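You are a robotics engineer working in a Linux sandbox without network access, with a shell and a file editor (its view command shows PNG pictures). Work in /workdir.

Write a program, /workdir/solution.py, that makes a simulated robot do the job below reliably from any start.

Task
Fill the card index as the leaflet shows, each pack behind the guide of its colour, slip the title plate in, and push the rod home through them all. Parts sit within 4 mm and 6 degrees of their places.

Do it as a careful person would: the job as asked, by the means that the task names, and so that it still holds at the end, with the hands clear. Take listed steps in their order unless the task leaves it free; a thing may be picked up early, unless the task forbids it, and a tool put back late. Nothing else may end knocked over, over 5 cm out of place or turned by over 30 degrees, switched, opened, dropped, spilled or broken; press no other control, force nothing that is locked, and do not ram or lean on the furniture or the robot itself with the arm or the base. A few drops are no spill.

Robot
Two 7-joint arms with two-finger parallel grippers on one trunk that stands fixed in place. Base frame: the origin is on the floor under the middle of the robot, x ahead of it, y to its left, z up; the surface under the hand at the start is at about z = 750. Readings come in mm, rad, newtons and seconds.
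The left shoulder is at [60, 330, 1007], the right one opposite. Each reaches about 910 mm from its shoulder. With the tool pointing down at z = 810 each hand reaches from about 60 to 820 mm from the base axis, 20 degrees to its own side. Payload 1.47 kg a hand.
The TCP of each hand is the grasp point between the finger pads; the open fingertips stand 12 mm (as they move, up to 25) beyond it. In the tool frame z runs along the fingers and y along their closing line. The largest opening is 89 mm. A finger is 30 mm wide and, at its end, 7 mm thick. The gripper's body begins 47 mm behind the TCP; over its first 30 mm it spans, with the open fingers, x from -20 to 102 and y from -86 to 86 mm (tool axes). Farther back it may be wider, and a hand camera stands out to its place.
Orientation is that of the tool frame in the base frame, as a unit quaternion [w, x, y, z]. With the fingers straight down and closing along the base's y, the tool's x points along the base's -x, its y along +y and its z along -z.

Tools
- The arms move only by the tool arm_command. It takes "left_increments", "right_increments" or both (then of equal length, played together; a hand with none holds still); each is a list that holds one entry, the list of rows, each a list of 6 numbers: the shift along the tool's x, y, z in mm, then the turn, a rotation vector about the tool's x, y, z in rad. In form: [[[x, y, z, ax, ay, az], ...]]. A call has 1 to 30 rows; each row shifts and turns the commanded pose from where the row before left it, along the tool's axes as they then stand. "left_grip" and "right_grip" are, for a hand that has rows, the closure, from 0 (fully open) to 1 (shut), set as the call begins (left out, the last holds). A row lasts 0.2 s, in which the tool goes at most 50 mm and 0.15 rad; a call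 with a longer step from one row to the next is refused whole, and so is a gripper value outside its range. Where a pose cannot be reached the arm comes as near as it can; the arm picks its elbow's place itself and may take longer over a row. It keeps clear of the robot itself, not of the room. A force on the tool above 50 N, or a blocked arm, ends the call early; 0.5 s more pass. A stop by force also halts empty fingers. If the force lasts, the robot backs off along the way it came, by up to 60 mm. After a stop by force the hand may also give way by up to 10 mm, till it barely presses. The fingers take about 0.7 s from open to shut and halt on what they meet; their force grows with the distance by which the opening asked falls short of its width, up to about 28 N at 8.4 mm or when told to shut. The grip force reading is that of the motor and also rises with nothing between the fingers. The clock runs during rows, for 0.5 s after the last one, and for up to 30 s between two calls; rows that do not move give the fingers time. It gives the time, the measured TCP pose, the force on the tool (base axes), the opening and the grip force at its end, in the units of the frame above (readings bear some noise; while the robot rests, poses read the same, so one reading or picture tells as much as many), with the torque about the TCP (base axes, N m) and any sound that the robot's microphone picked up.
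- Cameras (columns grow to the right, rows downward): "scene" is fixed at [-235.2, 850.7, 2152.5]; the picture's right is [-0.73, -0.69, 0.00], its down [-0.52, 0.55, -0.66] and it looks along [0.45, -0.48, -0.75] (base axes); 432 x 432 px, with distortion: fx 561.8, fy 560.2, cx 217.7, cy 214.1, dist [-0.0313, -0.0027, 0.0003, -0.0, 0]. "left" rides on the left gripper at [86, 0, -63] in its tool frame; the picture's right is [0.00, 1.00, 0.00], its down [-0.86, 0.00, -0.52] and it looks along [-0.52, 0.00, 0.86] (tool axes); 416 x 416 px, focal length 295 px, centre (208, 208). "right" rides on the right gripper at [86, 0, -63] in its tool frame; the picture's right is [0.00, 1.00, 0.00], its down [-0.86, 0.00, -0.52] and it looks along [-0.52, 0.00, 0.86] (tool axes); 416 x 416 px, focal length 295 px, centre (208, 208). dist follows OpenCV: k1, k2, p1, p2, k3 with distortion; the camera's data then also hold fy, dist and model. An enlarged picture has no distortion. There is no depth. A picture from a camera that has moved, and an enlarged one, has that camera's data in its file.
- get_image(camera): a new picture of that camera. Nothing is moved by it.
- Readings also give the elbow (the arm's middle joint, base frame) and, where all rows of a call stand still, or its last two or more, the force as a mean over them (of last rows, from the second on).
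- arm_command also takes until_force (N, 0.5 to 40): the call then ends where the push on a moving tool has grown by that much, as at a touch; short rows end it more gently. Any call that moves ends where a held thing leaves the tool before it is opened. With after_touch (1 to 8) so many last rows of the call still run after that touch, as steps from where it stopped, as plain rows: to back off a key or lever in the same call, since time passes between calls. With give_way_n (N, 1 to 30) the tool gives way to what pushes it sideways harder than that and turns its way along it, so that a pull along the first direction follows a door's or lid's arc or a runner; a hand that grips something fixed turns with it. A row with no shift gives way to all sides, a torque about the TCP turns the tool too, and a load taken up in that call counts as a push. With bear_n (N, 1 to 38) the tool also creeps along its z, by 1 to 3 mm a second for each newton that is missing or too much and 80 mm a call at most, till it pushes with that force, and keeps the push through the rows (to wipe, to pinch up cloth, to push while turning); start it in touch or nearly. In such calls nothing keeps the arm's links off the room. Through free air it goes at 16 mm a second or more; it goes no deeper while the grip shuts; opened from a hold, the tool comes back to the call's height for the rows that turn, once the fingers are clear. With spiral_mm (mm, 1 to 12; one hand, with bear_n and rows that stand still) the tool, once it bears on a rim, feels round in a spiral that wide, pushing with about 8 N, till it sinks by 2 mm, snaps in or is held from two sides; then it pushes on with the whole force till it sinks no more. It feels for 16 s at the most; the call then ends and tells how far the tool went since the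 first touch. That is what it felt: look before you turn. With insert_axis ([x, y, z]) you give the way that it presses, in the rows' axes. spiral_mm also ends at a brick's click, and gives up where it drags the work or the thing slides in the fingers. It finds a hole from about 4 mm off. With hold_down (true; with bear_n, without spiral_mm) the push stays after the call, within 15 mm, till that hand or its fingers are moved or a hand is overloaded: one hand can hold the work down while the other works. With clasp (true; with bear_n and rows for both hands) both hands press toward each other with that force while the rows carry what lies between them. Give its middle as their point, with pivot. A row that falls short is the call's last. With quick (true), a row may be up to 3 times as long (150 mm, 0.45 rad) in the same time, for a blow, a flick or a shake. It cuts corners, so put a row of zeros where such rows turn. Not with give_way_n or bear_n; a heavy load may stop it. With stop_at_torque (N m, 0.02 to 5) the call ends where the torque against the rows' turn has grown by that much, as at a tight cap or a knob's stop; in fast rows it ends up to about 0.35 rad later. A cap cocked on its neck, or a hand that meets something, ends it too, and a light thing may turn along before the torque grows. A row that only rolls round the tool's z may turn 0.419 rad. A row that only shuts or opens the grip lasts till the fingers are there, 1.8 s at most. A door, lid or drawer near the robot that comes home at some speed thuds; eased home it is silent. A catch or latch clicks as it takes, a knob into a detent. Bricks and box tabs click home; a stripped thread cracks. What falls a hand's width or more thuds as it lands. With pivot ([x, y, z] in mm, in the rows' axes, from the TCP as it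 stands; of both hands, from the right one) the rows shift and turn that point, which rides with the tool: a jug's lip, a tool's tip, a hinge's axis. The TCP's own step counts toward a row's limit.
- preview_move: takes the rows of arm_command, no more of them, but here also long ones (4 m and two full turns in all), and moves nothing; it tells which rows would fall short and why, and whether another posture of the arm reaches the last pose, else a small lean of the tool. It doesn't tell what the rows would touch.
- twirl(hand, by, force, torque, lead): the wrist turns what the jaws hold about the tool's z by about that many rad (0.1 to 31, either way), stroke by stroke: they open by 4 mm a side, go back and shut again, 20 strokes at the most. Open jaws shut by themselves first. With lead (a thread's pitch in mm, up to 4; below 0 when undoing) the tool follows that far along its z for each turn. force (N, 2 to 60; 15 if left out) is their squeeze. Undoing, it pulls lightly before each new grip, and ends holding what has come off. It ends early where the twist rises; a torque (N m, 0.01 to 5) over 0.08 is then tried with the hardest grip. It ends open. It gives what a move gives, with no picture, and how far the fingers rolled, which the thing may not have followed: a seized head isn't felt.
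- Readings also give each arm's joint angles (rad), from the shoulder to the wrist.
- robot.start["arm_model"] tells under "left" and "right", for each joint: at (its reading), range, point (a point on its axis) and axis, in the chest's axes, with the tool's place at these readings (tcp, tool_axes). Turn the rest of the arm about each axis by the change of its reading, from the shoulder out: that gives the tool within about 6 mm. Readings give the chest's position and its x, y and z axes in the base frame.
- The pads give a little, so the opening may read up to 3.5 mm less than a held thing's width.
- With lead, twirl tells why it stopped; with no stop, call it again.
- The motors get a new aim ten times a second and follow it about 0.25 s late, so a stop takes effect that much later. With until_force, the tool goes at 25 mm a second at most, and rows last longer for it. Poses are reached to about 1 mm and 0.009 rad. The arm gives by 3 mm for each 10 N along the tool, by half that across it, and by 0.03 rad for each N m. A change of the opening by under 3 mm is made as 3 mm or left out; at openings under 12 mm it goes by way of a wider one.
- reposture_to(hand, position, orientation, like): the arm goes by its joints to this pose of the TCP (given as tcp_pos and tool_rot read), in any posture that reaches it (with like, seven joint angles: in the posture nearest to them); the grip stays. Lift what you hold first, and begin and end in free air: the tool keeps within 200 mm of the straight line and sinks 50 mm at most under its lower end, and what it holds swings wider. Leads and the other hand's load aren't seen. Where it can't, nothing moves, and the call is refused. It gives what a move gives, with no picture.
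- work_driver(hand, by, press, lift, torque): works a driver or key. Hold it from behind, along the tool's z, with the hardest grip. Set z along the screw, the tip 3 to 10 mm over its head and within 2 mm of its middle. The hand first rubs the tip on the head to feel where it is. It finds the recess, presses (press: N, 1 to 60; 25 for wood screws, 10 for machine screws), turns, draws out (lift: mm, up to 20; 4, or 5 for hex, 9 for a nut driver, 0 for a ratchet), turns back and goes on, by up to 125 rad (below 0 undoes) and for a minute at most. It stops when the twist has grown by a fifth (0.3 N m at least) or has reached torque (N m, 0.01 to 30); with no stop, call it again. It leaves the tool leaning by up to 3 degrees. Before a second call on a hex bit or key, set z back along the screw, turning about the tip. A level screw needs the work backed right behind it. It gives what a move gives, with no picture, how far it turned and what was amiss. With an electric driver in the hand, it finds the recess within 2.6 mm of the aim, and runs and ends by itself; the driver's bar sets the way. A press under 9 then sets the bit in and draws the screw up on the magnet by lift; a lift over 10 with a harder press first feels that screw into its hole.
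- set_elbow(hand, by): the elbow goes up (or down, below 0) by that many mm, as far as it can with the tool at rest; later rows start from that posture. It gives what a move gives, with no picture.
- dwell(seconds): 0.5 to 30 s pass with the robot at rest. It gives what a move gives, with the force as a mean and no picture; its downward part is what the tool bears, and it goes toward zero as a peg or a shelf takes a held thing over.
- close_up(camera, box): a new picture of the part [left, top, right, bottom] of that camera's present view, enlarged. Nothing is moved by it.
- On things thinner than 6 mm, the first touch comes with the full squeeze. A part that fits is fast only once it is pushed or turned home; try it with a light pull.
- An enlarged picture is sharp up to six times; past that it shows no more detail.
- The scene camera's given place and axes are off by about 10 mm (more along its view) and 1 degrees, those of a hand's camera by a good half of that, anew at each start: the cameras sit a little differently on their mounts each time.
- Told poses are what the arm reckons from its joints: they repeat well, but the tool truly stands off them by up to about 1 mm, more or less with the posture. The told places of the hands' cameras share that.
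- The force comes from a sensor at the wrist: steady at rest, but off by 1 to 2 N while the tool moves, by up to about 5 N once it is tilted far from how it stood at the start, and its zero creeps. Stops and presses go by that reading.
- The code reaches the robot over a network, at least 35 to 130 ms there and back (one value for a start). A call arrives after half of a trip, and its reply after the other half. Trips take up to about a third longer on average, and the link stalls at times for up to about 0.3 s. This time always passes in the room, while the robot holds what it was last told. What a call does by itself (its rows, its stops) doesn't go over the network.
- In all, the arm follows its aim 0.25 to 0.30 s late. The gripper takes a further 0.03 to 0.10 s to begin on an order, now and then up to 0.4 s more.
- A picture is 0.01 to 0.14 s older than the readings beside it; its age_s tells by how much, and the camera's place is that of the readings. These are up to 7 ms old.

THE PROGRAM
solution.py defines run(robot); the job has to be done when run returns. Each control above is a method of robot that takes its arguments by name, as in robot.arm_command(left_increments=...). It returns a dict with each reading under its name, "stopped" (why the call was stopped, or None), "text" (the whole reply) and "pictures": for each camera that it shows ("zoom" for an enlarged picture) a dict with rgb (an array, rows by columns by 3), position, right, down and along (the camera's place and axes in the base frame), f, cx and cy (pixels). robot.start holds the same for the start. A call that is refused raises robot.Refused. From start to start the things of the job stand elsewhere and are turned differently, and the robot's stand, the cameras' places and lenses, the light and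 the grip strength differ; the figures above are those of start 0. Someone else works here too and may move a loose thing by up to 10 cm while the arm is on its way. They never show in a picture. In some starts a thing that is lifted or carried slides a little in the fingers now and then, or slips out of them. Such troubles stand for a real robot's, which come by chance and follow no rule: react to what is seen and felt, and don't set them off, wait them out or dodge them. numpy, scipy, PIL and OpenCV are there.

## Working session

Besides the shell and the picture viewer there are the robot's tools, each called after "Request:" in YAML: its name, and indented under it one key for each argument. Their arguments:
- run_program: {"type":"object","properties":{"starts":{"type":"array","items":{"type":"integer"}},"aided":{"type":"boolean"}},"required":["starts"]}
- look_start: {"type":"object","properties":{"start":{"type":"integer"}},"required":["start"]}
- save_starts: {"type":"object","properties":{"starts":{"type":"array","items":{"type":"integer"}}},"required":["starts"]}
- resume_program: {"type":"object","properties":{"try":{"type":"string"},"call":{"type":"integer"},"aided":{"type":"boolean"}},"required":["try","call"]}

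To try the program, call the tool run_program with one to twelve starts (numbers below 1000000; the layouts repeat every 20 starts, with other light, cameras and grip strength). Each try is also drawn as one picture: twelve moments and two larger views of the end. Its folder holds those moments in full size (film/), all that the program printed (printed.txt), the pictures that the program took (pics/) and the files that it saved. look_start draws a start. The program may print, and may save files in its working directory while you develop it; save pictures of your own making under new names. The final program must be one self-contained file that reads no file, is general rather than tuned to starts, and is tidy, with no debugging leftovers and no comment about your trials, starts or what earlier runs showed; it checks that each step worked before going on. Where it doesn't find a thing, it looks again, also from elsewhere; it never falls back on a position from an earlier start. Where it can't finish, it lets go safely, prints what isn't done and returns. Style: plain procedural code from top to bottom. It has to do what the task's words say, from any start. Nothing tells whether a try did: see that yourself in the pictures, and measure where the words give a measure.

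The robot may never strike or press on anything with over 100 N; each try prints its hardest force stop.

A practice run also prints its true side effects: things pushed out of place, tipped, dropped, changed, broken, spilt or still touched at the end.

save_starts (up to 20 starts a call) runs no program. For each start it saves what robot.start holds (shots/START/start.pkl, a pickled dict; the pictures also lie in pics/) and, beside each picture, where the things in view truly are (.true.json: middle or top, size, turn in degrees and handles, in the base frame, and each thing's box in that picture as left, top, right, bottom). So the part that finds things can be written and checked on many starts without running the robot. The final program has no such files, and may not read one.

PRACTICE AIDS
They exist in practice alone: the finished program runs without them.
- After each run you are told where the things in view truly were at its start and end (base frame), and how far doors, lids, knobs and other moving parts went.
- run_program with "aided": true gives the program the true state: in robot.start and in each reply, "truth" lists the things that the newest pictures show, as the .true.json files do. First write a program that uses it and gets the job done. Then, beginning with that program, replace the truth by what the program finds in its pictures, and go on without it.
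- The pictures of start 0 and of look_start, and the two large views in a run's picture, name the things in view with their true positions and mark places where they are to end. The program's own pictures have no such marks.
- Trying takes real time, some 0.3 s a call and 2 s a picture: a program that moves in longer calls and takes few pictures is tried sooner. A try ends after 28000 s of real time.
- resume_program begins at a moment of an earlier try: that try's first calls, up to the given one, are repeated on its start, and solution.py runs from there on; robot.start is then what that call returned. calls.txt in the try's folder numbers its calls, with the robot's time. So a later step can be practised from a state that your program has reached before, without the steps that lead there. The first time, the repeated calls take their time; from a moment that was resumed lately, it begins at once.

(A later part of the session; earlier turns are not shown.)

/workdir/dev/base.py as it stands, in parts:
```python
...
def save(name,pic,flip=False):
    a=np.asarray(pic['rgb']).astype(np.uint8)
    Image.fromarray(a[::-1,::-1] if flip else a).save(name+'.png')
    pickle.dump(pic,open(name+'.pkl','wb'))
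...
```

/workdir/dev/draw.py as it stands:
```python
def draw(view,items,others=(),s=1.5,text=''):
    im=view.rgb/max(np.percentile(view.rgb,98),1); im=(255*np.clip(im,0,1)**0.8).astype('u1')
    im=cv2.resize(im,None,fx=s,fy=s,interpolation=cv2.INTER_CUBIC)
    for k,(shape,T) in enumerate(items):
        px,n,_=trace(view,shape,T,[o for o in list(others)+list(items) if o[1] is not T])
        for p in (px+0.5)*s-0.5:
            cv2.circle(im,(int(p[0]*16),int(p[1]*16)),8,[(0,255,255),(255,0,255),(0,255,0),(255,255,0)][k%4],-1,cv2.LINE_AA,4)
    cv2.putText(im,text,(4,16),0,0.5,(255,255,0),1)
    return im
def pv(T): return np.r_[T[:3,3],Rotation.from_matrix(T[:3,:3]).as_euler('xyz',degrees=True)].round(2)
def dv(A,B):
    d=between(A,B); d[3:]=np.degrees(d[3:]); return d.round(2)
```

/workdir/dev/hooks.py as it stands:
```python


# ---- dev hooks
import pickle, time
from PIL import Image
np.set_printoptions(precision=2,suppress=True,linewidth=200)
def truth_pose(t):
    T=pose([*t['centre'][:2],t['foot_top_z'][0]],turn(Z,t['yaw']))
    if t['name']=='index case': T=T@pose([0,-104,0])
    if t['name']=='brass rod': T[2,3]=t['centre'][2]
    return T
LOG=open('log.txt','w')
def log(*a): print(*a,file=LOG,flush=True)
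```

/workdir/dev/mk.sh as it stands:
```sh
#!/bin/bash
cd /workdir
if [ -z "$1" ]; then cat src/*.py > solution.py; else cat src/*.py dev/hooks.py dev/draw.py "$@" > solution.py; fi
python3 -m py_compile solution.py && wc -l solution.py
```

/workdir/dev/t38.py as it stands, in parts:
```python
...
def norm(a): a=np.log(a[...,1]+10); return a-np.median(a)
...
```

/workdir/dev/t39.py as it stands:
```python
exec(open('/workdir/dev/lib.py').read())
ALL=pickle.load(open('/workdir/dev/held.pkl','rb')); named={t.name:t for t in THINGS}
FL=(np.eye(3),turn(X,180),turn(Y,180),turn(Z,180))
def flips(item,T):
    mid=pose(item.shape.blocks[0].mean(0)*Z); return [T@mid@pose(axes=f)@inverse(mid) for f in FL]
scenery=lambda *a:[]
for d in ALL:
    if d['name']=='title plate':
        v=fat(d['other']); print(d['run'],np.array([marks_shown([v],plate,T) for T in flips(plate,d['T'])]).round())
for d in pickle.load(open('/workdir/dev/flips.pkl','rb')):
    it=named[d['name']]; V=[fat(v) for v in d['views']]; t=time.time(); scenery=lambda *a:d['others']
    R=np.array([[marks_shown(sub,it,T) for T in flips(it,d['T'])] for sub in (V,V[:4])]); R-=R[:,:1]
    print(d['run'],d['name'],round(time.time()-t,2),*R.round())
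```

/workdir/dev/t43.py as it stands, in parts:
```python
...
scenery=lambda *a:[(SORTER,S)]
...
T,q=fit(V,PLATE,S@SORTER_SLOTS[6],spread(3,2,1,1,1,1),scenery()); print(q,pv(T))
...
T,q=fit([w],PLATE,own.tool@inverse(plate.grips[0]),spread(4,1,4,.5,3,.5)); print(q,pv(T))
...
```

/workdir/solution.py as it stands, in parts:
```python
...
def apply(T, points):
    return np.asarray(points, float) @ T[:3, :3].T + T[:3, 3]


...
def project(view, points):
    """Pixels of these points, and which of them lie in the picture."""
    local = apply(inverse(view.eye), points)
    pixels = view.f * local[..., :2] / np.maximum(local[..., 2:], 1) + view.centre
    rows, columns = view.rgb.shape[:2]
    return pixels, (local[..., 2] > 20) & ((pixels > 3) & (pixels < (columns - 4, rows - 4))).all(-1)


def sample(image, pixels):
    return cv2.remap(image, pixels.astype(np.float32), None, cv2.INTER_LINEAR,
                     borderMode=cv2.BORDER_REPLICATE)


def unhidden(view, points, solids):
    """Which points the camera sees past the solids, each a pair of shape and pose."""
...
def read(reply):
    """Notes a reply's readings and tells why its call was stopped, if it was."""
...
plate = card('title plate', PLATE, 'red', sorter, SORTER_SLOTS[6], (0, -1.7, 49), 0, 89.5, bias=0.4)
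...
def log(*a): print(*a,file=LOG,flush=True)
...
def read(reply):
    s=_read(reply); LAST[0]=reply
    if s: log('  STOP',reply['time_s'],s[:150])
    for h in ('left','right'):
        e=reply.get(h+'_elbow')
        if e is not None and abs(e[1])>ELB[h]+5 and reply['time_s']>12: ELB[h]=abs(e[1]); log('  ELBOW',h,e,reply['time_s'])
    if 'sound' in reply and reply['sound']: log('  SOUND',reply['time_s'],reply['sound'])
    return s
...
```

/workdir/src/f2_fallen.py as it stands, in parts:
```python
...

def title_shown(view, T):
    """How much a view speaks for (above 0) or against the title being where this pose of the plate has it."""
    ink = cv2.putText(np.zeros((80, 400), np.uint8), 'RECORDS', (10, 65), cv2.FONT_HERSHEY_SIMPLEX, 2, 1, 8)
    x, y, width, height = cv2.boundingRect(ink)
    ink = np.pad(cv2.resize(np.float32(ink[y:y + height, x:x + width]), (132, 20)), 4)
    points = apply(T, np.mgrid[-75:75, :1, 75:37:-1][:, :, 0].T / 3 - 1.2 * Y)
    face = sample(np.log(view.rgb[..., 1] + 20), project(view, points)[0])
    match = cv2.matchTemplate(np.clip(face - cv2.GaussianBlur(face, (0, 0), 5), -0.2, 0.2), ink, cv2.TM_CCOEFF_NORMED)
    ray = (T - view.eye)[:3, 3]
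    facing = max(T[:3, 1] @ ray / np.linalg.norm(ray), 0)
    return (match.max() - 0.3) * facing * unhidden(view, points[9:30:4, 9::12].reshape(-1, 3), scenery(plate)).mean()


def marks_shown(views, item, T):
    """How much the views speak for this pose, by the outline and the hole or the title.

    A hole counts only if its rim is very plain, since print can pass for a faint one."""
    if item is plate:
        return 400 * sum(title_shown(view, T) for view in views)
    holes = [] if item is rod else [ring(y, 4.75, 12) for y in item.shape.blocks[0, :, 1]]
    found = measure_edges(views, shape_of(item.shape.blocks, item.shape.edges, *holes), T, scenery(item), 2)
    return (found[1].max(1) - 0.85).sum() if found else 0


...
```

```bash
cd /workdir && grep -E "REC|TROUBLE|STOP|ELBOW|plate" runs/062_start548/log.txt | cut -c1-190; python3 -c "
import glob
from PIL import Image
import numpy as np
a=[Image.open(sorted(glob.glob(f'/workdir/runs/{r}_start548/pics/*zoom.png'))[-1]).convert('RGB').resize((416,416)).rotate(180) for r in ('061','062')]
Image.fromarray(np.hstack([np.array(x) for x in a])).save('/workdir/v/a.png')"; dev/mk.sh; awk 'length>120' solution.py | wc -l; python3 -m pyflakes solution.py 2>&1 | head; cp solution.py /tmp/final_063.py
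```

```text
== title plate call 576 t 859.0
  fit 001 title plate r 0.77 d [ 2.08  4.24  0.02 -0.09  0.02  1.5 ] at [ 380.99 -124.71  758.02   -0.09    0.02  -13.61]
  fit 002 title plate r 0.83 d [-3.93 -0.2   0.07  0.16 -0.01  0.55] at [ 377.12 -123.98  758.09    0.07    0.01  -13.06]
  fit 005 title plate rl 0.7 d [ 0.63  0.5   1.57 -0.33 -0.09  0.11] at [377.4    1.22 872.67  -0.25  -0.17 -87.21]
TROUBLE 881.6 call 595 the title plate is the wrong way round
REC hand w2.4 at [-0.  0. 29.] dir [-0.  0. -1.] cam [ 1. -0. -0.] [ 470.   -148.22  989.98  -89.74   80.05    0.26]
  fit 006 title plate rl 0.69 d [ 0.48  0.98  0.38 -0.31 -0.02  0.35] at [ 469.58 -147.79  989.69  -90.45   80.36    0.1 ]
  fit 007 title plate rl 0.58 d [-0.06  0.14  0.06 -0.37 -0.11  0.19] at [ 469.33 -147.73  989.73  -90.19   80.56    0.75]
  fit 010 title plate lr 0.72 d [ 2.81 -0.28  3.63  0.3   0.31  0.36] at [376.04  -1.97 874.75   0.37  -0.09 -86.88]
  fit 013 title plate lr 0.74 d [-0.61 -0.26 -0.31 -0.02  0.19  0.09] at [374.13   3.27 845.34   0.09   6.02 -87.8 ]
  fit 015 title plate r 0.84 d [-0.49  0.04  0.15  0.08 -0.07 -0.01] at [375.9    1.85 800.85   0.04  -0.1  -87.84]
1783 solution.py
0
python3.13: No module named pyflakes
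```

View /workdir/v/a.png

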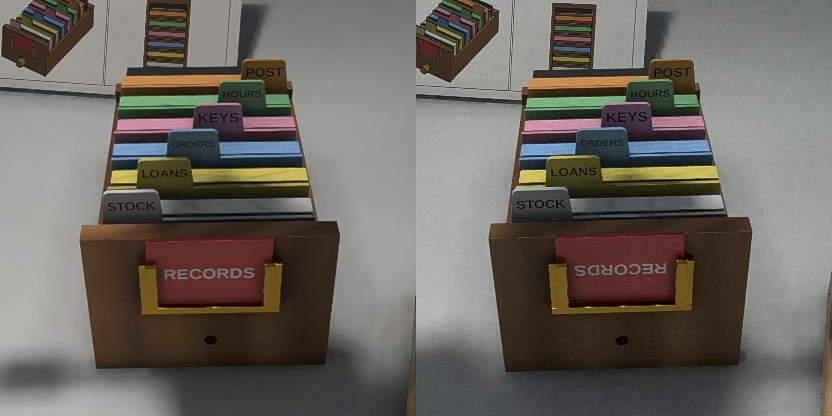

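```bash
cd /workdir && python3 - <<'EOF'
f='src/f2_fallen.py'; s=open(f).read()
a=s.index('def title_shown('); b=s.index('def marks_shown(')
s=s[:a]+'''def title_print():
    """The plate's title as the leaflet shows it, at 3 pixels a mm."""
    ink = cv2.putText(np.zeros((80, 400), np.uint8), 'RECORDS', (10, 65), cv2.FONT_HERSHEY_SIMPLEX, 2, 1, 8)
    x, y, width, height = cv2.boundingRect(ink)
    return np.pad(cv2.resize(np.float32(ink[y:y + height, x:x + width]), (132, 20)), 4)


def title_shown(view, T):
    """How much a view speaks for (above 0) or against the title being where this pose of the plate has it."""
    x, z = np.meshgrid(np.arange(-75, 75) / 3, np.arange(75, 37, -1) / 3)
    points = apply(T, np.dstack([x, np.full_like(x, -plate.thickness / 2), z]))
    face = sample(np.log(view.rgb[..., 1] + 20), project(view, points)[0])
    detail = np.clip(face - cv2.GaussianBlur(face, (0, 0), 5), -0.2, 0.2)
    match = cv2.matchTemplate(detail, title_print(), cv2.TM_CCOEFF_NORMED).max()
    ray = (T - view.eye)[:3, 3]
    facing = max(T[:3, 1] @ ray / np.linalg.norm(ray), 0)
    return (match - 0.3) * facing * unhidden(view, points[9:30:4, 9::12].reshape(-1, 3), scenery(plate)).mean()


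'''+s[b:]
open(f,'w').write(s)
EOF
OMP_NUM_THREADS=1 python3 dev/t39.py | grep -E "start[0-9]+ \[|plate" | head -32; OMP_NUM_THREADS=1 python3 dev/t43.py | tail -4; dev/mk.sh; awk 'length>120' solution.py | wc -l; cp solution.py /tmp/final_063.py; diff /tmp/final_058.py solution.py | grep -c '^>'
```

```text
031_start215 [83.  0. -6.  0.]
035_start219 [ 66.   0. 134.   0.]
039_start218 [143.   0.  -1.   0.]
039_start222 [101.   0.  29.   0.]
039_start222 [78.  0.  1.  0.]
039_start222 [97.  0. 29.  0.]
039_start222 [85.  0.  2.  0.]
039_start222 [173.   0. -45.   0.]
040_start302 [144.   0. -30.   0.]
040_start303 [108.   0.  -1.   0.]
040_start304 [ 79.   0. -18.   0.]
040_start305 [ 47.   0. -23.   0.]
040_start307 [73.  0. -9.  0.]
041_start303 [133.   0.  42.   0.]
041_start304 [170.   0.  59.   0.]
043_start304 [100.   0. -23.   0.]
043_start308 [117.   0. -24.   0.]
043_start309 [130.   0.  25.   0.]
043_start310 [122.   0. -19.   0.]
045_start314 [183.   0.  74.   0.]
045_start315 [140.   0.   8.   0.]
045_start316 [138.   0.  24.   0.]
045_start318 [140.   0.  29.   0.]
047_start502 [114.   0. -21.   0.]
047_start519 [110.   0. -20.   0.]
060_start548 [143.   0. -10.   0.]
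039_start218/ title plate 0.16 [    0. -1203.  -769. -1203.] [   0. -486. -312. -486.]
039_start218/ title plate 0.17 [    0. -1265.  -772. -1265.] [   0. -484. -305. -484.]
039_start218/ title plate 0.18 [    0. -1381.  -847. -1381.] [   0. -584. -360. -584.]
039_start219/ title plate 0.16 [   0. -227.  904. -227.] [   0. -128.  201. -128.]
039_start220/ title plate 0.15 [    0. -1211.  -801. -1211.] [   0. -468. -326. -468.]
039_start220/ title plate 0.15 [    0. -1231.  -773. -1231.] [   0. -468. -298. -468.]
[16, -69, -15, -70]
[79, -118, -7, -133]
0.7416663556315924 [374.22   7.37 869.04  -0.05   0.05 -88.76]
[-29, 0, -9, 0]
1789 solution.py
0
82
```

Request:
run_program:
  starts: [568,560,561,562,563,564,565]

```text
start 568: the program ran to its end; ended at 1228 s after 746 calls; force stops 0; side effects: none; picture: runs/063_start568/film.png
truly, at the start (base frame, mm): index case middle [498.0, 44.0, 794.0], turned 56.0 degrees; index pack middle [373.0, 462.0, 795.0], turned 6.0 degrees; tab guide middle [336.0, -281.0, 805.0], turned -16.0 degrees; index pack middle [384.0, 354.0, 795.0], turned 6.0 degrees; tab guide middle [362.0, -188.0, 805.0], turned -16.0 degrees; index pack middle [366.0, 534.0, 795.0], turned 6.0 degrees; tab guide middle [328.0, -312.0, 805.0], turned -16.0 degrees; index pack middle [381.0, 390.0, 795.0], turned 6.0 degrees; tab guide middle [370.0, -157.0, 805.0], turned -16.0 degrees; index pack middle [370.0, 498.0, 795.0], turned 6.0 degrees; tab guide middle [345.0, -250.0, 805.0], turned -16.0 degrees; index pack middle [377.0, 426.0, 795.0], turned 6.0 degrees; tab guide middle [353.0, -219.0, 805.0], turned -16.0 degrees; back stop middle [527.0, 423.0, 785.0], turned 4.0 degrees; title plate middle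 [379.0, -127.0, 778.0], turned -16.0 degrees; brass rod middle [521.0, -269.0, 770.0], turned -3.0 degrees
truly, at the end (base frame, mm): index case middle [483.0, 7.0, 794.0], turned -89.0 degrees; index pack middle [414.0, 6.0, 795.0], turned -89.0 degrees; tab guide middle [400.0, 7.0, 805.0], turned -89.0 degrees; index pack middle [442.0, 6.0, 795.0], turned -89.0 degrees; tab guide middle [427.0, 7.0, 805.0], turned -89.0 degrees; index pack middle [470.0, 7.0, 795.0], turned -89.0 degrees; tab guide middle [456.0, 6.0, 805.0], turned -89.0 degrees; index pack middle [498.0, 8.0, 795.0], turned -89.0 degrees; tab guide middle [484.0, 7.0, 805.0], turned -89.0 degrees; index pack middle [526.0, 8.0, 795.0], turned -89.0 degrees; tab guide middle [512.0, 8.0, 805.0], turned -89.0 degrees; index pack middle [554.0, 9.0, 795.0], turned -89.0 degrees; tab guide middle [540.0, 8.0, 805.0], turned -89.0 degrees; back stop middle [573.0, 8.0, 793.0], turned -89.0 degrees; title plate middle [378.0, 6.0, 819.0], turned -89.0 degrees; brass rod middle [475.0, 6.0, 769.0], turned -89.0 degrees
Trouble: the right hand did not get there (stopped in row 11 (right hand): the held thing left the tool; the commanded pose is now the measured one)
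Trouble: the case was not where it had stood
Trouble: the left hand did not get there (stopped in row 4 (left hand): the held thing left the tool; the commanded pose is now the measured one)
The card index is filled.

start 560: the program ran to its end; ended at 1064 s after 667 calls; force stops 0; side effects: none; picture: runs/063_start560/film.png
truly, at the start (base frame, mm): index case middle [610.0, 67.0, 794.0], turned 104.0 degrees; index pack middle [492.0, 299.0, 795.0], turned -2.0 degrees; tab guide middle [558.0, -321.0, 805.0], turned 17.0 degrees; index pack middle [487.0, 191.0, 795.0], turned -2.0 degrees; tab guide middle [529.0, -230.0, 805.0], turned 17.0 degrees; index pack middle [494.0, 371.0, 795.0], turned -2.0 degrees; tab guide middle [568.0, -352.0, 805.0], turned 17.0 degrees; index pack middle [489.0, 227.0, 795.0], turned -2.0 degrees; tab guide middle [520.0, -199.0, 805.0], turned 17.0 degrees; index pack middle [493.0, 335.0, 795.0], turned -2.0 degrees; tab guide middle [549.0, -291.0, 805.0], turned 17.0 degrees; index pack middle [490.0, 263.0, 795.0], turned -2.0 degrees; tab guide middle [539.0, -260.0, 805.0], turned 17.0 degrees; back stop middle [662.0, 247.0, 785.0], turned -39.0 degrees; title plate middle [510.0, -169.0, 778.0], turned 17.0 degrees; brass rod middle [752.0, -264.0, 770.0], turned -21.0 degrees
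truly, at the end (base frame, mm): index case middle [574.0, -4.0, 794.0], turned -89.0 degrees; index pack middle [505.0, -4.0, 795.0], turned -89.0 degrees; tab guide middle [490.0, -4.0, 805.0], turned -89.0 degrees; index pack middle [533.0, -5.0, 795.0], turned -89.0 degrees; tab guide middle [518.0, -5.0, 805.0], turned -89.0 degrees; index pack middle [561.0, -4.0, 795.0], turned -89.0 degrees; tab guide middle [547.0, -4.0, 805.0], turned -89.0 degrees; index pack middle [589.0, -4.0, 795.0], turned -89.0 degrees; tab guide middle [574.0, -3.0, 805.0], turned -89.0 degrees; index pack middle [617.0, -3.0, 795.0], turned -89.0 degrees; tab guide middle [603.0, -4.0, 805.0], turned -89.0 degrees; index pack middle [645.0, -2.0, 795.0], turned -89.0 degrees; tab guide middle [631.0, -3.0, 805.0], turned -89.0 degrees; back stop middle [664.0, -3.0, 793.0], turned -89.0 degrees; title plate middle [470.0, -4.0, 819.0], turned -89.0 degrees; brass rod middle [566.0, -4.0, 769.0], turned -89.0 degrees
The card index is filled.

start 561: the program ran to its end; ended at 1051 s after 692 calls; force stops 0; side effects: none; picture: runs/063_start561/film.png
truly, at the start (base frame, mm): index case middle [645.0, -36.0, 794.0], turned -167.0 degrees; index pack middle [560.0, 269.0, 795.0], turned 2.0 degrees; tab guide middle [474.0, -383.0, 805.0], turned -10.0 degrees; index pack middle [563.0, 161.0, 795.0], turned 2.0 degrees; tab guide middle [491.0, -288.0, 805.0], turned -10.0 degrees; index pack middle [558.0, 341.0, 795.0], turned 2.0 degrees; tab guide middle [469.0, -415.0, 805.0], turned -10.0 degrees; index pack middle [562.0, 197.0, 795.0], turned 2.0 degrees; tab guide middle [497.0, -257.0, 805.0], turned -10.0 degrees; index pack middle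 [559.0, 305.0, 795.0], turned 2.0 degrees; tab guide middle [480.0, -352.0, 805.0], turned -10.0 degrees; index pack middle [561.0, 233.0, 795.0], turned 2.0 degrees; tab guide middle [485.0, -320.0, 805.0], turned -10.0 degrees; back stop middle [698.0, 215.0, 785.0], turned -30.0 degrees; title plate middle [502.0, -225.0, 778.0], turned -10.0 degrees; brass rod middle [705.0, -320.0, 770.0], turned 18.0 degrees
truly, at the end (base frame, mm): index case middle [574.0, 0.0, 794.0], turned -90.0 degrees; index pack middle [505.0, 0.0, 795.0], turned -90.0 degrees; tab guide middle [490.0, 0.0, 805.0], turned -90.0 degrees; index pack middle [532.0, 0.0, 795.0], turned -90.0 degrees; tab guide middle [518.0, 0.0, 805.0], turned -90.0 degrees; index pack middle [560.0, 0.0, 795.0], turned -90.0 degrees; tab guide middle [546.0, 0.0, 805.0], turned -90.0 degrees; index pack middle [589.0, 0.0, 795.0], turned -90.0 degrees; tab guide middle [575.0, 0.0, 805.0], turned -90.0 degrees; index pack middle [617.0, 0.0, 795.0], turned -90.0 degrees; tab guide middle [603.0, 0.0, 805.0], turned -90.0 degrees; index pack middle [645.0, -1.0, 795.0], turned -90.0 degrees; tab guide middle [631.0, -1.0, 805.0], turned -90.0 degrees; back stop middle [664.0, 0.0, 793.0], turned -90.0 degrees; title plate middle [469.0, 0.0, 819.0], turned -90.0 degrees; brass rod middle [566.0, 1.0, 769.0], turned -90.0 degrees
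Trouble: the green pack does not sink to its seat
The card index is filled.

start 562: the program ran to its end; ended at 1388 s after 936 calls; force stops 0; side effects: none; picture: runs/063_start562/film.png
truly, at the start (base frame, mm): index case middle [568.0, 66.0, 794.0], turned 117.0 degrees; index pack middle [473.0, 331.0, 795.0], turned -26.0 degrees; tab guide middle [477.0, -264.0, 805.0], turned 10.0 degrees; index pack middle [424.0, 234.0, 795.0], turned -26.0 degrees; tab guide middle [461.0, -169.0, 805.0], turned 10.0 degrees; index pack middle [505.0, 395.0, 795.0], turned -26.0 degrees; tab guide middle [482.0, -295.0, 805.0], turned 10.0 degrees; index pack middle [440.0, 266.0, 795.0], turned -26.0 degrees; tab guide middle [456.0, -137.0, 805.0], turned 10.0 degrees; index pack middle [489.0, 363.0, 795.0], turned -26.0 degrees; tab guide middle [472.0, -232.0, 805.0], turned 10.0 degrees; index pack middle [457.0, 299.0, 795.0], turned -26.0 degrees; tab guide middle [466.0, -201.0, 805.0], turned 10.0 degrees; back stop middle [663.0, 343.0, 785.0], turned -29.0 degrees; title plate middle [450.0, -106.0, 778.0], turned 10.0 degrees; brass rod middle [750.0, -167.0, 770.0], turned 3.0 degrees
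truly, at the end (base frame, mm): index case middle [522.0, 27.0, 794.0], turned -89.0 degrees; index pack middle [452.0, 26.0, 795.0], turned -89.0 degrees; tab guide middle [439.0, 26.0, 805.0], turned -89.0 degrees; index pack middle [481.0, 26.0, 795.0], turned -89.0 degrees; tab guide middle [467.0, 26.0, 805.0], turned -89.0 degrees; index pack middle [509.0, 27.0, 795.0], turned -89.0 degrees; tab guide middle [495.0, 26.0, 805.0], turned -89.0 degrees; index pack middle [537.0, 28.0, 795.0], turned -89.0 degrees; tab guide middle [523.0, 27.0, 805.0], turned -89.0 degrees; index pack middle [565.0, 28.0, 795.0], turned -89.0 degrees; tab guide middle [551.0, 28.0, 805.0], turned -89.0 degrees; index pack middle [593.0, 28.0, 795.0], turned -89.0 degrees; tab guide middle [579.0, 28.0, 805.0], turned -89.0 degrees; back stop middle [612.0, 28.0, 793.0], turned -89.0 degrees; title plate middle [417.0, 25.0, 819.0], turned -89.0 degrees; brass rod middle [515.0, 26.0, 769.0], turned -89.0 degrees
Trouble: the title plate is the wrong way round
Trouble: the title plate is the wrong way round
Trouble: the title plate is not seen in the fingers
Trouble: the case was not where it had stood
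The card index is filled.

start 563: the program ran to its end; ended at 1040 s after 671 calls; force stops 0; side effects: none; picture: runs/063_start563/film.png
truly, at the start (base frame, mm): index case middle [472.0, -2.0, 794.0], turned 77.0 degrees; index pack middle [439.0, 234.0, 795.0], turned -7.0 degrees; tab guide middle [410.0, -312.0, 805.0], turned -3.0 degrees; index pack middle [427.0, 127.0, 795.0], turned -7.0 degrees; tab guide middle [415.0, -216.0, 805.0], turned -3.0 degrees; index pack middle [448.0, 306.0, 795.0], turned -7.0 degrees; tab guide middle [408.0, -344.0, 805.0], turned -3.0 degrees; index pack middle [431.0, 163.0, 795.0], turned -7.0 degrees; tab guide middle [417.0, -184.0, 805.0], turned -3.0 degrees; index pack middle [443.0, 270.0, 795.0], turned -7.0 degrees; tab guide middle [412.0, -280.0, 805.0], turned -3.0 degrees; index pack middle [435.0, 198.0, 795.0], turned -7.0 degrees; tab guide middle [413.0, -248.0, 805.0], turned -3.0 degrees; back stop middle [571.0, 203.0, 785.0], turned 30.0 degrees; title plate middle [419.0, -152.0, 778.0], turned -3.0 degrees; brass rod middle [637.0, -342.0, 770.0], turned -12.0 degrees
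truly, at the end (base frame, mm): index case middle [484.0, -9.0, 794.0], turned -90.0 degrees; index pack middle [414.0, -8.0, 795.0], turned -90.0 degrees; tab guide middle [400.0, -9.0, 805.0], turned -90.0 degrees; index pack middle [442.0, -9.0, 795.0], turned -90.0 degrees; tab guide middle [428.0, -8.0, 805.0], turned -90.0 degrees; index pack middle [471.0, -8.0, 795.0], turned -90.0 degrees; tab guide middle [457.0, -9.0, 805.0], turned -90.0 degrees; index pack middle [499.0, -8.0, 795.0], turned -90.0 degrees; tab guide middle [484.0, -8.0, 805.0], turned -90.0 degrees; index pack middle [527.0, -8.0, 795.0], turned -90.0 degrees; tab guide middle [513.0, -8.0, 805.0], turned -90.0 degrees; index pack middle [554.0, -8.0, 795.0], turned -90.0 degrees; tab guide middle [541.0, -9.0, 805.0], turned -90.0 degrees; back stop middle [574.0, -9.0, 793.0], turned -90.0 degrees; title plate middle [379.0, -8.0, 819.0], turned -90.0 degrees; brass rod middle [476.0, -8.0, 769.0], turned -90.0 degrees
Trouble: the case was not where it had stood
The card index is filled.

start 564: the program ran to its end; ended at 1974 s after 1288 calls; force stops 1, the hardest at 50 N; side effects: none; picture: runs/063_start564/film.png
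truly, at the start (base frame, mm): index case middle [422.0, 20.0, 794.0], turned 102.0 degrees; index pack middle [417.0, 267.0, 795.0], turned 5.0 degrees; tab guide middle [469.0, -416.0, 805.0], turned 18.0 degrees; index pack middle [427.0, 159.0, 795.0], turned 5.0 degrees; tab guide middle [440.0, -325.0, 805.0], turned 18.0 degrees; index pack middle [411.0, 338.0, 795.0], turned 5.0 degrees; tab guide middle [479.0, -447.0, 805.0], turned 18.0 degrees; index pack middle [424.0, 195.0, 795.0], turned 5.0 degrees; tab guide middle [430.0, -295.0, 805.0], turned 18.0 degrees; index pack middle [414.0, 302.0, 795.0], turned 5.0 degrees; tab guide middle [459.0, -386.0, 805.0], turned 18.0 degrees; index pack middle [420.0, 231.0, 795.0], turned 5.0 degrees; tab guide middle [449.0, -356.0, 805.0], turned 18.0 degrees; back stop middle [598.0, 172.0, 785.0], turned 21.0 degrees; title plate middle [420.0, -264.0, 778.0], turned 18.0 degrees; brass rod middle [597.0, -377.0, 770.0], turned -14.0 degrees
truly, at the end (base frame, mm): index case middle [484.0, 6.0, 794.0], turned -87.0 degrees; index pack middle [417.0, 266.0, 795.0], turned 5.0 degrees; tab guide middle [469.0, -416.0, 805.0], turned 18.0 degrees; index pack middle [427.0, 159.0, 795.0], turned 5.0 degrees; tab guide middle [440.0, -325.0, 805.0], turned 18.0 degrees; index pack middle [411.0, 338.0, 795.0], turned 5.0 degrees; tab guide middle [479.0, -447.0, 805.0], turned 18.0 degrees; index pack middle [499.0, 7.0, 795.0], turned -87.0 degrees; tab guide middle [571.0, -118.0, 751.0], turned -31.0 degrees; index pack middle [527.0, 8.0, 795.0], turned -87.0 degrees; tab guide middle [513.0, 7.0, 805.0], turned -87.0 degrees; index pack middle [555.0, 9.0, 795.0], turned -87.0 degrees; tab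 guide middle [541.0, 9.0, 805.0], turned -87.0 degrees; back stop middle [574.0, 10.0, 793.0], turned -87.0 degrees; title plate middle [420.0, -264.0, 778.0], turned 18.0 degrees; brass rod middle [597.0, -377.0, 770.0], turned -14.0 degrees
Trouble: the left hand did not get there (stopped in row 5 (left hand): the held thing left the tool; the commanded pose is now the measured one)
Trouble: the right hand did not get there (stopped in row 14 (right hand): the held thing left the tool; the commanded pose is now the measured one)
Trouble: the pink guide had to be drawn clear
Trouble: the right arm was stopped (stopped (right hand): the held thing left the tool; the commanded pose is now the measured one)
Trouble: the pink guide did not come up
Trouble: the pink guide did not come up
Trouble: the fingers missed the pink guide
Trouble: the pink guide did not come up
Trouble: the pink guide did not come up
Trouble: the right arm was stopped (stopped (right hand): the held thing left the tool; the commanded pose is now the measured one)
Trouble: the right arm was stopped (stopped (right hand): the held thing left the tool; the commanded pose is now the measured one)
Trouble: the pink guide is not seen in the fingers
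Trouble: the fingers missed the pink guide
Trouble: the pink guide did not come up
Trouble: the fingers missed the pink guide
Trouble: the fingers missed the pink guide
Trouble: the fingers missed the pink guide
Trouble: the pink guide did not come up
Trouble: the pink guide had to be drawn clear
Trouble: the pink guide did not come up
Trouble: the fingers missed the pink guide
Trouble: the pink guide did not come up
Not done: pink guide, blue pack, blue guide, yellow pack, yellow guide, grey pack, grey guide, title plate, rod

start 565: the program ran to its end; ended at 1223 s after 733 calls; force stops 0; side effects: none; picture: runs/063_start565/film.png
truly, at the start (base frame, mm): index case middle [567.0, 61.0, 794.0], turned 162.0 degrees; index pack middle [387.0, 215.0, 795.0], turned 5.0 degrees; tab guide middle [493.0, -320.0, 805.0], turned -10.0 degrees; index pack middle [396.0, 107.0, 795.0], turned 5.0 degrees; tab guide middle [509.0, -225.0, 805.0], turned -10.0 degrees; index pack middle [381.0, 287.0, 795.0], turned 5.0 degrees; tab guide middle [488.0, -351.0, 805.0], turned -10.0 degrees; index pack middle [393.0, 143.0, 795.0], turned 5.0 degrees; tab guide middle [515.0, -194.0, 805.0], turned -10.0 degrees; index pack middle [384.0, 251.0, 795.0], turned 5.0 degrees; tab guide middle [499.0, -288.0, 805.0], turned -10.0 degrees; index pack middle [390.0, 179.0, 795.0], turned 5.0 degrees; tab guide middle [504.0, -257.0, 805.0], turned -10.0 degrees; back stop middle [646.0, 252.0, 785.0], turned -29.0 degrees; title plate middle [520.0, -162.0, 778.0], turned -10.0 degrees; brass rod middle [644.0, -399.0, 770.0], turned 5.0 degrees
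truly, at the end (base frame, mm): index case middle [483.0, -28.0, 794.0], turned -90.0 degrees; index pack middle [414.0, -28.0, 795.0], turned -90.0 degrees; tab guide middle [400.0, -27.0, 805.0], turned -90.0 degrees; index pack middle [441.0, -28.0, 795.0], turned -90.0 degrees; tab guide middle [428.0, -28.0, 805.0], turned -90.0 degrees; index pack middle [470.0, -28.0, 795.0], turned -90.0 degrees; tab guide middle [456.0, -28.0, 805.0], turned -90.0 degrees; index pack middle [498.0, -27.0, 795.0], turned -90.0 degrees; tab guide middle [484.0, -27.0, 805.0], turned -90.0 degrees; index pack middle [526.0, -28.0, 795.0], turned -90.0 degrees; tab guide middle [512.0, -27.0, 805.0], turned -90.0 degrees; index pack middle [553.0, -28.0, 795.0], turned -90.0 degrees; tab guide middle [540.0, -27.0, 805.0], turned -90.0 degrees; back stop middle [574.0, -28.0, 793.0], turned -90.0 degrees; title plate middle [378.0, -27.0, 819.0], turned -90.0 degrees; brass rod middle [475.0, -28.0, 769.0], turned -90.0 degrees
Trouble: the sorter is nowhere to be seen
Trouble: the sorter is nowhere to be seen
The card index is filled.
```

```bash
cd /workdir; ls runs | tail -12; wc -l src/*.py; cat runs/063_start564/printed.txt; ls runs/063_start564 runs/063_start564/pics | head -150
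```

```text
059_start547
059_start548
060_start548
061_start548
062_start548
063_start560
063_start561
063_start562
063_start563
063_start564
063_start565
063_start568
   69 src/a_geom.py
  146 src/b_shapes.py
  201 src/c_fit.py
  212 src/d_arms.py
  149 src/e_things.py
  165 src/f1_survey.py
  179 src/f2_fallen.py
  228 src/f3_regrip.py
  101 src/g_case.py
  178 src/h_cards.py
  127 src/i_rod.py
   34 src/j_run.py
 1789 total
Trouble: the left hand did not get there (stopped in row 5 (left hand): the held thing left the tool; the commanded pose is now the measured one)
Trouble: the right hand did not get there (stopped in row 14 (right hand): the held thing left the tool; the commanded pose is now the measured one)
Trouble: the pink guide had to be drawn clear
Trouble: the right arm was stopped (stopped (right hand): the held thing left the tool; the commanded pose is now the measured one)
Trouble: the pink guide did not come up
Trouble: the pink guide did not come up
Trouble: the fingers missed the pink guide
Trouble: the pink guide did not come up
Trouble: the pink guide did not come up
Trouble: the right arm was stopped (stopped (right hand): the held thing left the tool; the commanded pose is now the measured one)
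Trouble: the right arm was stopped (stopped (right hand): the held thing left the tool; the commanded pose is now the measured one)
Trouble: the pink guide is not seen in the fingers
Trouble: the fingers missed the pink guide
Trouble: the pink guide did not come up
Trouble: the fingers missed the pink guide
Trouble: the fingers missed the pink guide
Trouble: the fingers missed the pink guide
Trouble: the pink guide did not come up
Trouble: the pink guide had to be drawn clear
Trouble: the pink guide did not come up
Trouble: the fingers missed the pink guide
Trouble: the pink guide did not come up
Not done: pink guide, blue pack, blue guide, yellow pack, yellow guide, grey pack, grey guide, title plate, rod
runs/063_start564:
calls.txt
film
film.png
pics
printed.txt
solution.py

runs/063_start564/pics:
000_left.json
000_left.png
000_right.json
000_right.png
000_scene.json
000_scene.png
006_right.json
006_right.png
010_right.json
010_right.png
014_left.json
014_left.png
018_left.json
018_left.png
024_right.json
024_right.png
029_right.json
029_right.png
033_right.json
033_right.png
036_right.json
036_right.png
043_left.json
043_left.png
048_left.json
048_left.png
051_left.json
051_left.png
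055_left.json
055_left.png
064_right.json
064_right.png
068_right.json
068_right.png
081_right.json
081_right.png
091_left.json
091_left.png
094_left.json
094_left.png
1002_right.json
1002_right.png
1006_zoom.json
1006_zoom.png
1010_zoom.json
1010_zoom.png
1013_zoom.json
1013_zoom.png
1017_zoom.json
1017_zoom.png
1025_right.json
1025_right.png
1038_right.json
1038_right.png
103_left.json
103_left.png
1041_right.json
1041_right.png
1045_right.json
1045_right.png
1048_right.json
1048_right.png
1052_zoom.json
1052_zoom.png
1056_zoom.json
1056_zoom.png
1059_zoom.json
1059_zoom.png
105_zoom.json
105_zoom.png
1063_zoom.json
1063_zoom.png
1071_right.json
1071_right.png
1084_right.json
1084_right.png
1087_right.json
1087_right.png
1090_right.json
1090_right.png
1093_right.json
1093_right.png
1098_zoom.json
1098_zoom.png
1102_zoom.json
1102_zoom.png
1105_zoom.json
1105_zoom.png
1109_zoom.json
1109_zoom.png
110_left.json
110_left.png
1117_right.json
1117_right.png
112_zoom.json
112_zoom.png
1130_right.json
1130_right.png
1133_right.json
1133_right.png
1136_right.json
1136_right.png
1139_right.json
1139_right.png
1143_zoom.json
1143_zoom.png
1147_zoom.json
1147_zoom.png
1150_zoom.json
1150_zoom.png
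1154_zoom.json
1154_zoom.png
1163_right.json
1163_right.png
1177_right.json
1177_right.png
1180_right.json
1180_right.png
1183_right.json
1183_right.png
1186_right.json
1186_right.png
1190_zoom.json
1190_zoom.png
1194_zoom.json
1194_zoom.png
1197_zoom.json
1197_zoom.png
1201_zoom.json
1201_zoom.png
1217_right.json
1217_right.png
121_zoom.json
121_zoom.png
1220_right.json
1220_right.png
1223_right.json
1223_right.png
1226_right.json
1226_right.png
1230_zoom.json
```

```bash
cd /workdir; cat src/a_geom.py src/b_shapes.py
```

```text
"""Fills the card index: back stop, six packs with their guides, title plate, rod.

Lengths are in mm and angles in degrees unless said otherwise. A pose is a 4 x 4 matrix in
the base frame. Every thing has its own frame: x across it, y from its front to its back, z up.
"""
from itertools import product
from types import SimpleNamespace

import cv2
import numpy as np
from scipy.ndimage import gaussian_filter1d
from scipy.optimize import least_squares, linear_sum_assignment
from scipy.spatial.transform import Rotation

# ---------------------------------------------------------------- poses

X, Y, Z = np.eye(3)


def turn(axis, degrees):
    return Rotation.from_rotvec(np.radians(degrees) * axis).as_matrix()


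def pose(place=(0, 0, 0), axes=np.eye(3)):
    T = np.eye(4)
    T[:3, :3], T[:3, 3] = axes, place
    return T


def inverse(T):
    return pose(-T[:3, :3].T @ T[:3, 3], T[:3, :3].T)


def apply(T, points):
    return np.asarray(points, float) @ T[:3, :3].T + T[:3, 3]


def shifted(T, by):
    return pose(T[:3, 3] + by, T[:3, :3])


def nudged(T, step):
    """T moved by three shifts and three turns in its own axes."""
    return T @ pose(step[:3], Rotation.from_rotvec(step[3:]).as_matrix())


def between(A, B):
    """The step that nudges A to B."""
    D = inverse(A) @ B
    return np.r_[D[:3, 3], Rotation.from_matrix(D[:3, :3]).as_rotvec()]


def apart(A, B):
    """Distance (mm) and angle (degrees) between two poses."""
    step = between(A, B)
    return np.linalg.norm(step[:3]), np.degrees(np.linalg.norm(step[3:]))


def yaw_of(T):
    return np.degrees(np.arctan2(T[1, 0], T[0, 0]))


def wrap(degrees):
    return (degrees + 180) % 360 - 180


def spread(x, y, z, about_x, about_y, about_z):
    """An uncertainty in mm and degrees along a thing's own axes."""
    return np.r_[x, y, z, np.radians([about_x, about_y, about_z])]


# ---------------------------------------------------------------- shapes

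def block(x0, x1, y0, y1, z0, z1):
    return np.sort([[x0, y0, z0], [x1, y1, z1]], axis=0).astype(float)


def both_sides(x0, x1, y0, y1, z0, z1):
    return [block(x0, x1, y0, y1, z0, z1), block(-x0, -x1, y0, y1, z0, z1)]


def inside(blocks, points):
    points = points[:, None]
    return ((points > blocks[:, 0]) & (points < blocks[:, 1])).all(2).any(1)


def stroke(start, end, radius=0.0, step=3.0):
    """Rows of point, direction and radius along an edge; a radius makes it a round bar's outline."""
    start, end = np.array(start, float), np.array(end, float)
    length = np.linalg.norm(end - start)
    count = max(1, round(length / step))
    points = start + np.outer((np.arange(count) + 0.5) / count, end - start)
    return np.c_[points, np.tile(np.r_[(end - start) / length, radius], (count, 1))]


def creases(blocks, axes=(0, 1, 2), step=3.0):
    """The edges of a solid that is made of blocks."""
    blocks, edges = np.array(blocks), []
    for corners in blocks:
        for a in axes:
            e, f, g = np.roll(np.eye(3), -a, axis=0)
            for i, j in np.ndindex(2, 2):
                foot = corners[i] * f + corners[j] * g
                edge = stroke(foot + corners[0] * e, foot + corners[1] * e, step=step)
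                filled = sum(inside(blocks, edge[:, :3] + u * f + v * g) * 1
                             for u in (-0.1, 0.1) for v in (-0.1, 0.1))
                edges.append(edge[filled % 2 == 1])
    return np.vstack(edges)


def bar(y0, y1, radius, step=3.0):
    return np.vstack([stroke((0, y0, 0), (0, y1, 0), r, step) for r in (radius, -radius)])


def ring(y, radius, z=0.0):
    rim = [turn(Y, angle) @ (radius, y, 0) + z * Z for angle in range(0, 361, 18)]
    return np.vstack([stroke(start, end) for start, end in zip(rim, rim[1:])])


def shape_of(blocks, *edges):
    return SimpleNamespace(blocks=np.array(blocks), edges=np.vstack(edges or [creases(blocks)]))


def bounds(shape):
    return np.array([shape.blocks[:, 0].min(0), shape.blocks[:, 1].max(0)])


def core(shape, count, skin=0.15):
    """Points scattered through the inside of a shape."""
    random, sizes = np.random.default_rng(0), shape.blocks[:, 1] - shape.blocks[:, 0]
    chosen = random.choice(len(sizes), count, p=sizes.prod(1) / sizes.prod(1).sum())
    return shape.blocks[chosen, 0] + random.uniform(skin, 1 - skin, (count, 3)) * sizes[chosen]


def slab(width, thickness, height):
    return block(-width / 2, width / 2, -thickness / 2, thickness / 2, 0, height)


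def case_shape():
    walls = [block(-61.4, 61.4, 0, 12, 0, 87.8), block(-61.4, 61.4, 201.4, 213.4, 0, 59.8),
             block(-53.6, 53.6, 12, 201.4, 0, 8.3), *both_sides(53.6, 61.4, 12, 201.4, 0, 51.6)]
    ribs = [rib for y in np.r_[12.2 + 28 * np.arange(7), 21.4 + 28 * np.arange(6)]
            for rib in both_sides(48, 53.6, y, y + 6, 8.3, 46.5)]
    holder = [block(-34, 34, -5.8, 0, 45, 49), *both_sides(31, 34, -5.8, 0, 49, 76),
              *both_sides(26, 31, -5.8, -3.4, 49, 74)]
    rib_edges = creases(ribs, axes=[2], step=6)
    return shape_of(walls + ribs + holder, creases(walls), creases(holder),
                    rib_edges[abs(rib_edges[:, 0]) < 50])


def guide_shape(tab):
    body = slab(105, 2.4, 77.5)
    return shape_of([body, block(tab - 14, tab + 14, -1.2, 1.2, 77.5, 94)])


def stand_shape(half_length, slots, slot_width):
    sides = [slot[1, 3] + side * slot_width / 2 for slot in slots for side in (-1, 1)]
    ends = np.reshape([-half_length, *sides, half_length], (-1, 2))
    return shape_of([block(-58, 58, -half_length, half_length, 0, 8), *[block(-58, 58, *y, 8, 26) for y in ends]])


def rod_shape():
    return shape_of([block(-1.7, 1.7, -95, 117.5, -1.7, 1.7), block(-6.3, 6.3, -117.2, -100, -6.3, 6.3)],
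                    bar(-94, 113, 2.4), bar(-115.5, -102, 9, step=1.5), bar(-99, -95, 6, step=1.5),
                    ring(-115.5, 9), ring(-102, 9), ring(-117.5, 7))


def joined(*members):
    """One shape from several, each given with its pose in the whole."""
    blocks = [np.sort(apply(T, shape.blocks), axis=1) for shape, T in members]
    edges = [np.c_[apply(T, shape.edges[:, :3]), shape.edges[:, 3:6] @ T[:3, :3].T, shape.edges[:, 6]]
             for shape, T in members]
    return shape_of(np.vstack(blocks), *edges)


def fingertip(opening):
    """How far the fingers end beyond the TCP."""
    return 24.5 - 12.5 * (opening / 89) ** 3


def hand_shape(opening, margin=0.0, whole=True):
    """Pads, fingers and their links; if whole, also the body, the camera and the wrist."""
    inner, tip = max(opening, 0) / 2, fingertip(opening) + margin
    fingers = [block(-half - margin, half + margin, side * inner, side * (inner + thick + margin), tip - a, tip - b)
               for half, thick, a, b in ((15, 7, 0, 7), (15, 14, 7, 45), (12, 30, 45, 58), (10, 50, 58, 90))
               for side in (1, -1)]
    body = [block(-35, 35, -54, 54, -170, -43), block(-56, 110, -18, 18, -125, -60),
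            block(-55, 55, -55, 55, -280, -170)]
    return SimpleNamespace(blocks=np.array(fingers + body if whole else fingers))


def gap(shape, T, solids):
    """The least gap between a shape and the solids, each a pair of shape and pose; below 0 if they overlap."""
    gaps = []
    for other, S in solids:
        A, B = T[:3, :3].T, S[:3, :3].T
        axes = np.vstack([A, B, np.cross(A[:, None], B).reshape(9, 3) + 1e-9])
        axes /= np.linalg.norm(axes, axis=1, keepdims=True)
        offsets = (apply(T, shape.blocks.mean(1))[:, None] - apply(S, other.blocks.mean(1))) @ axes.T
        own, others = np.ptp(shape.blocks, axis=1) @ abs(A @ axes.T), np.ptp(other.blocks, axis=1) @ abs(B @ axes.T)
        gaps.append((abs(offsets) - (own[:, None] + others) / 2).max(2).min())
    return min(gaps)


RACK_SLOTS = [pose((0, 36 * k - 90, 8)) for k in range(6)]
SORTER_SLOTS = [pose((0, 32 * k - 96, 8)) for k in range(7)]
CASE = case_shape()
RACK = stand_shape(110, RACK_SLOTS, 13.5)
SORTER = stand_shape(116, SORTER_SLOTS, 3.4)
PACK = shape_of([slab(105, 12, 74)])
STOP = shape_of([slab(105, 14, 70)])
PLATE = shape_of([slab(60, 2.4, 40)])
ROD = rod_shape()
CRADLE = shape_of([block(-15, 15, -90, 90, 0, 6),
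                   *both_sides(3, 15, -86, -74, 6, 23), *both_sides(3, 15, 74, 86, 6, 23)])
```

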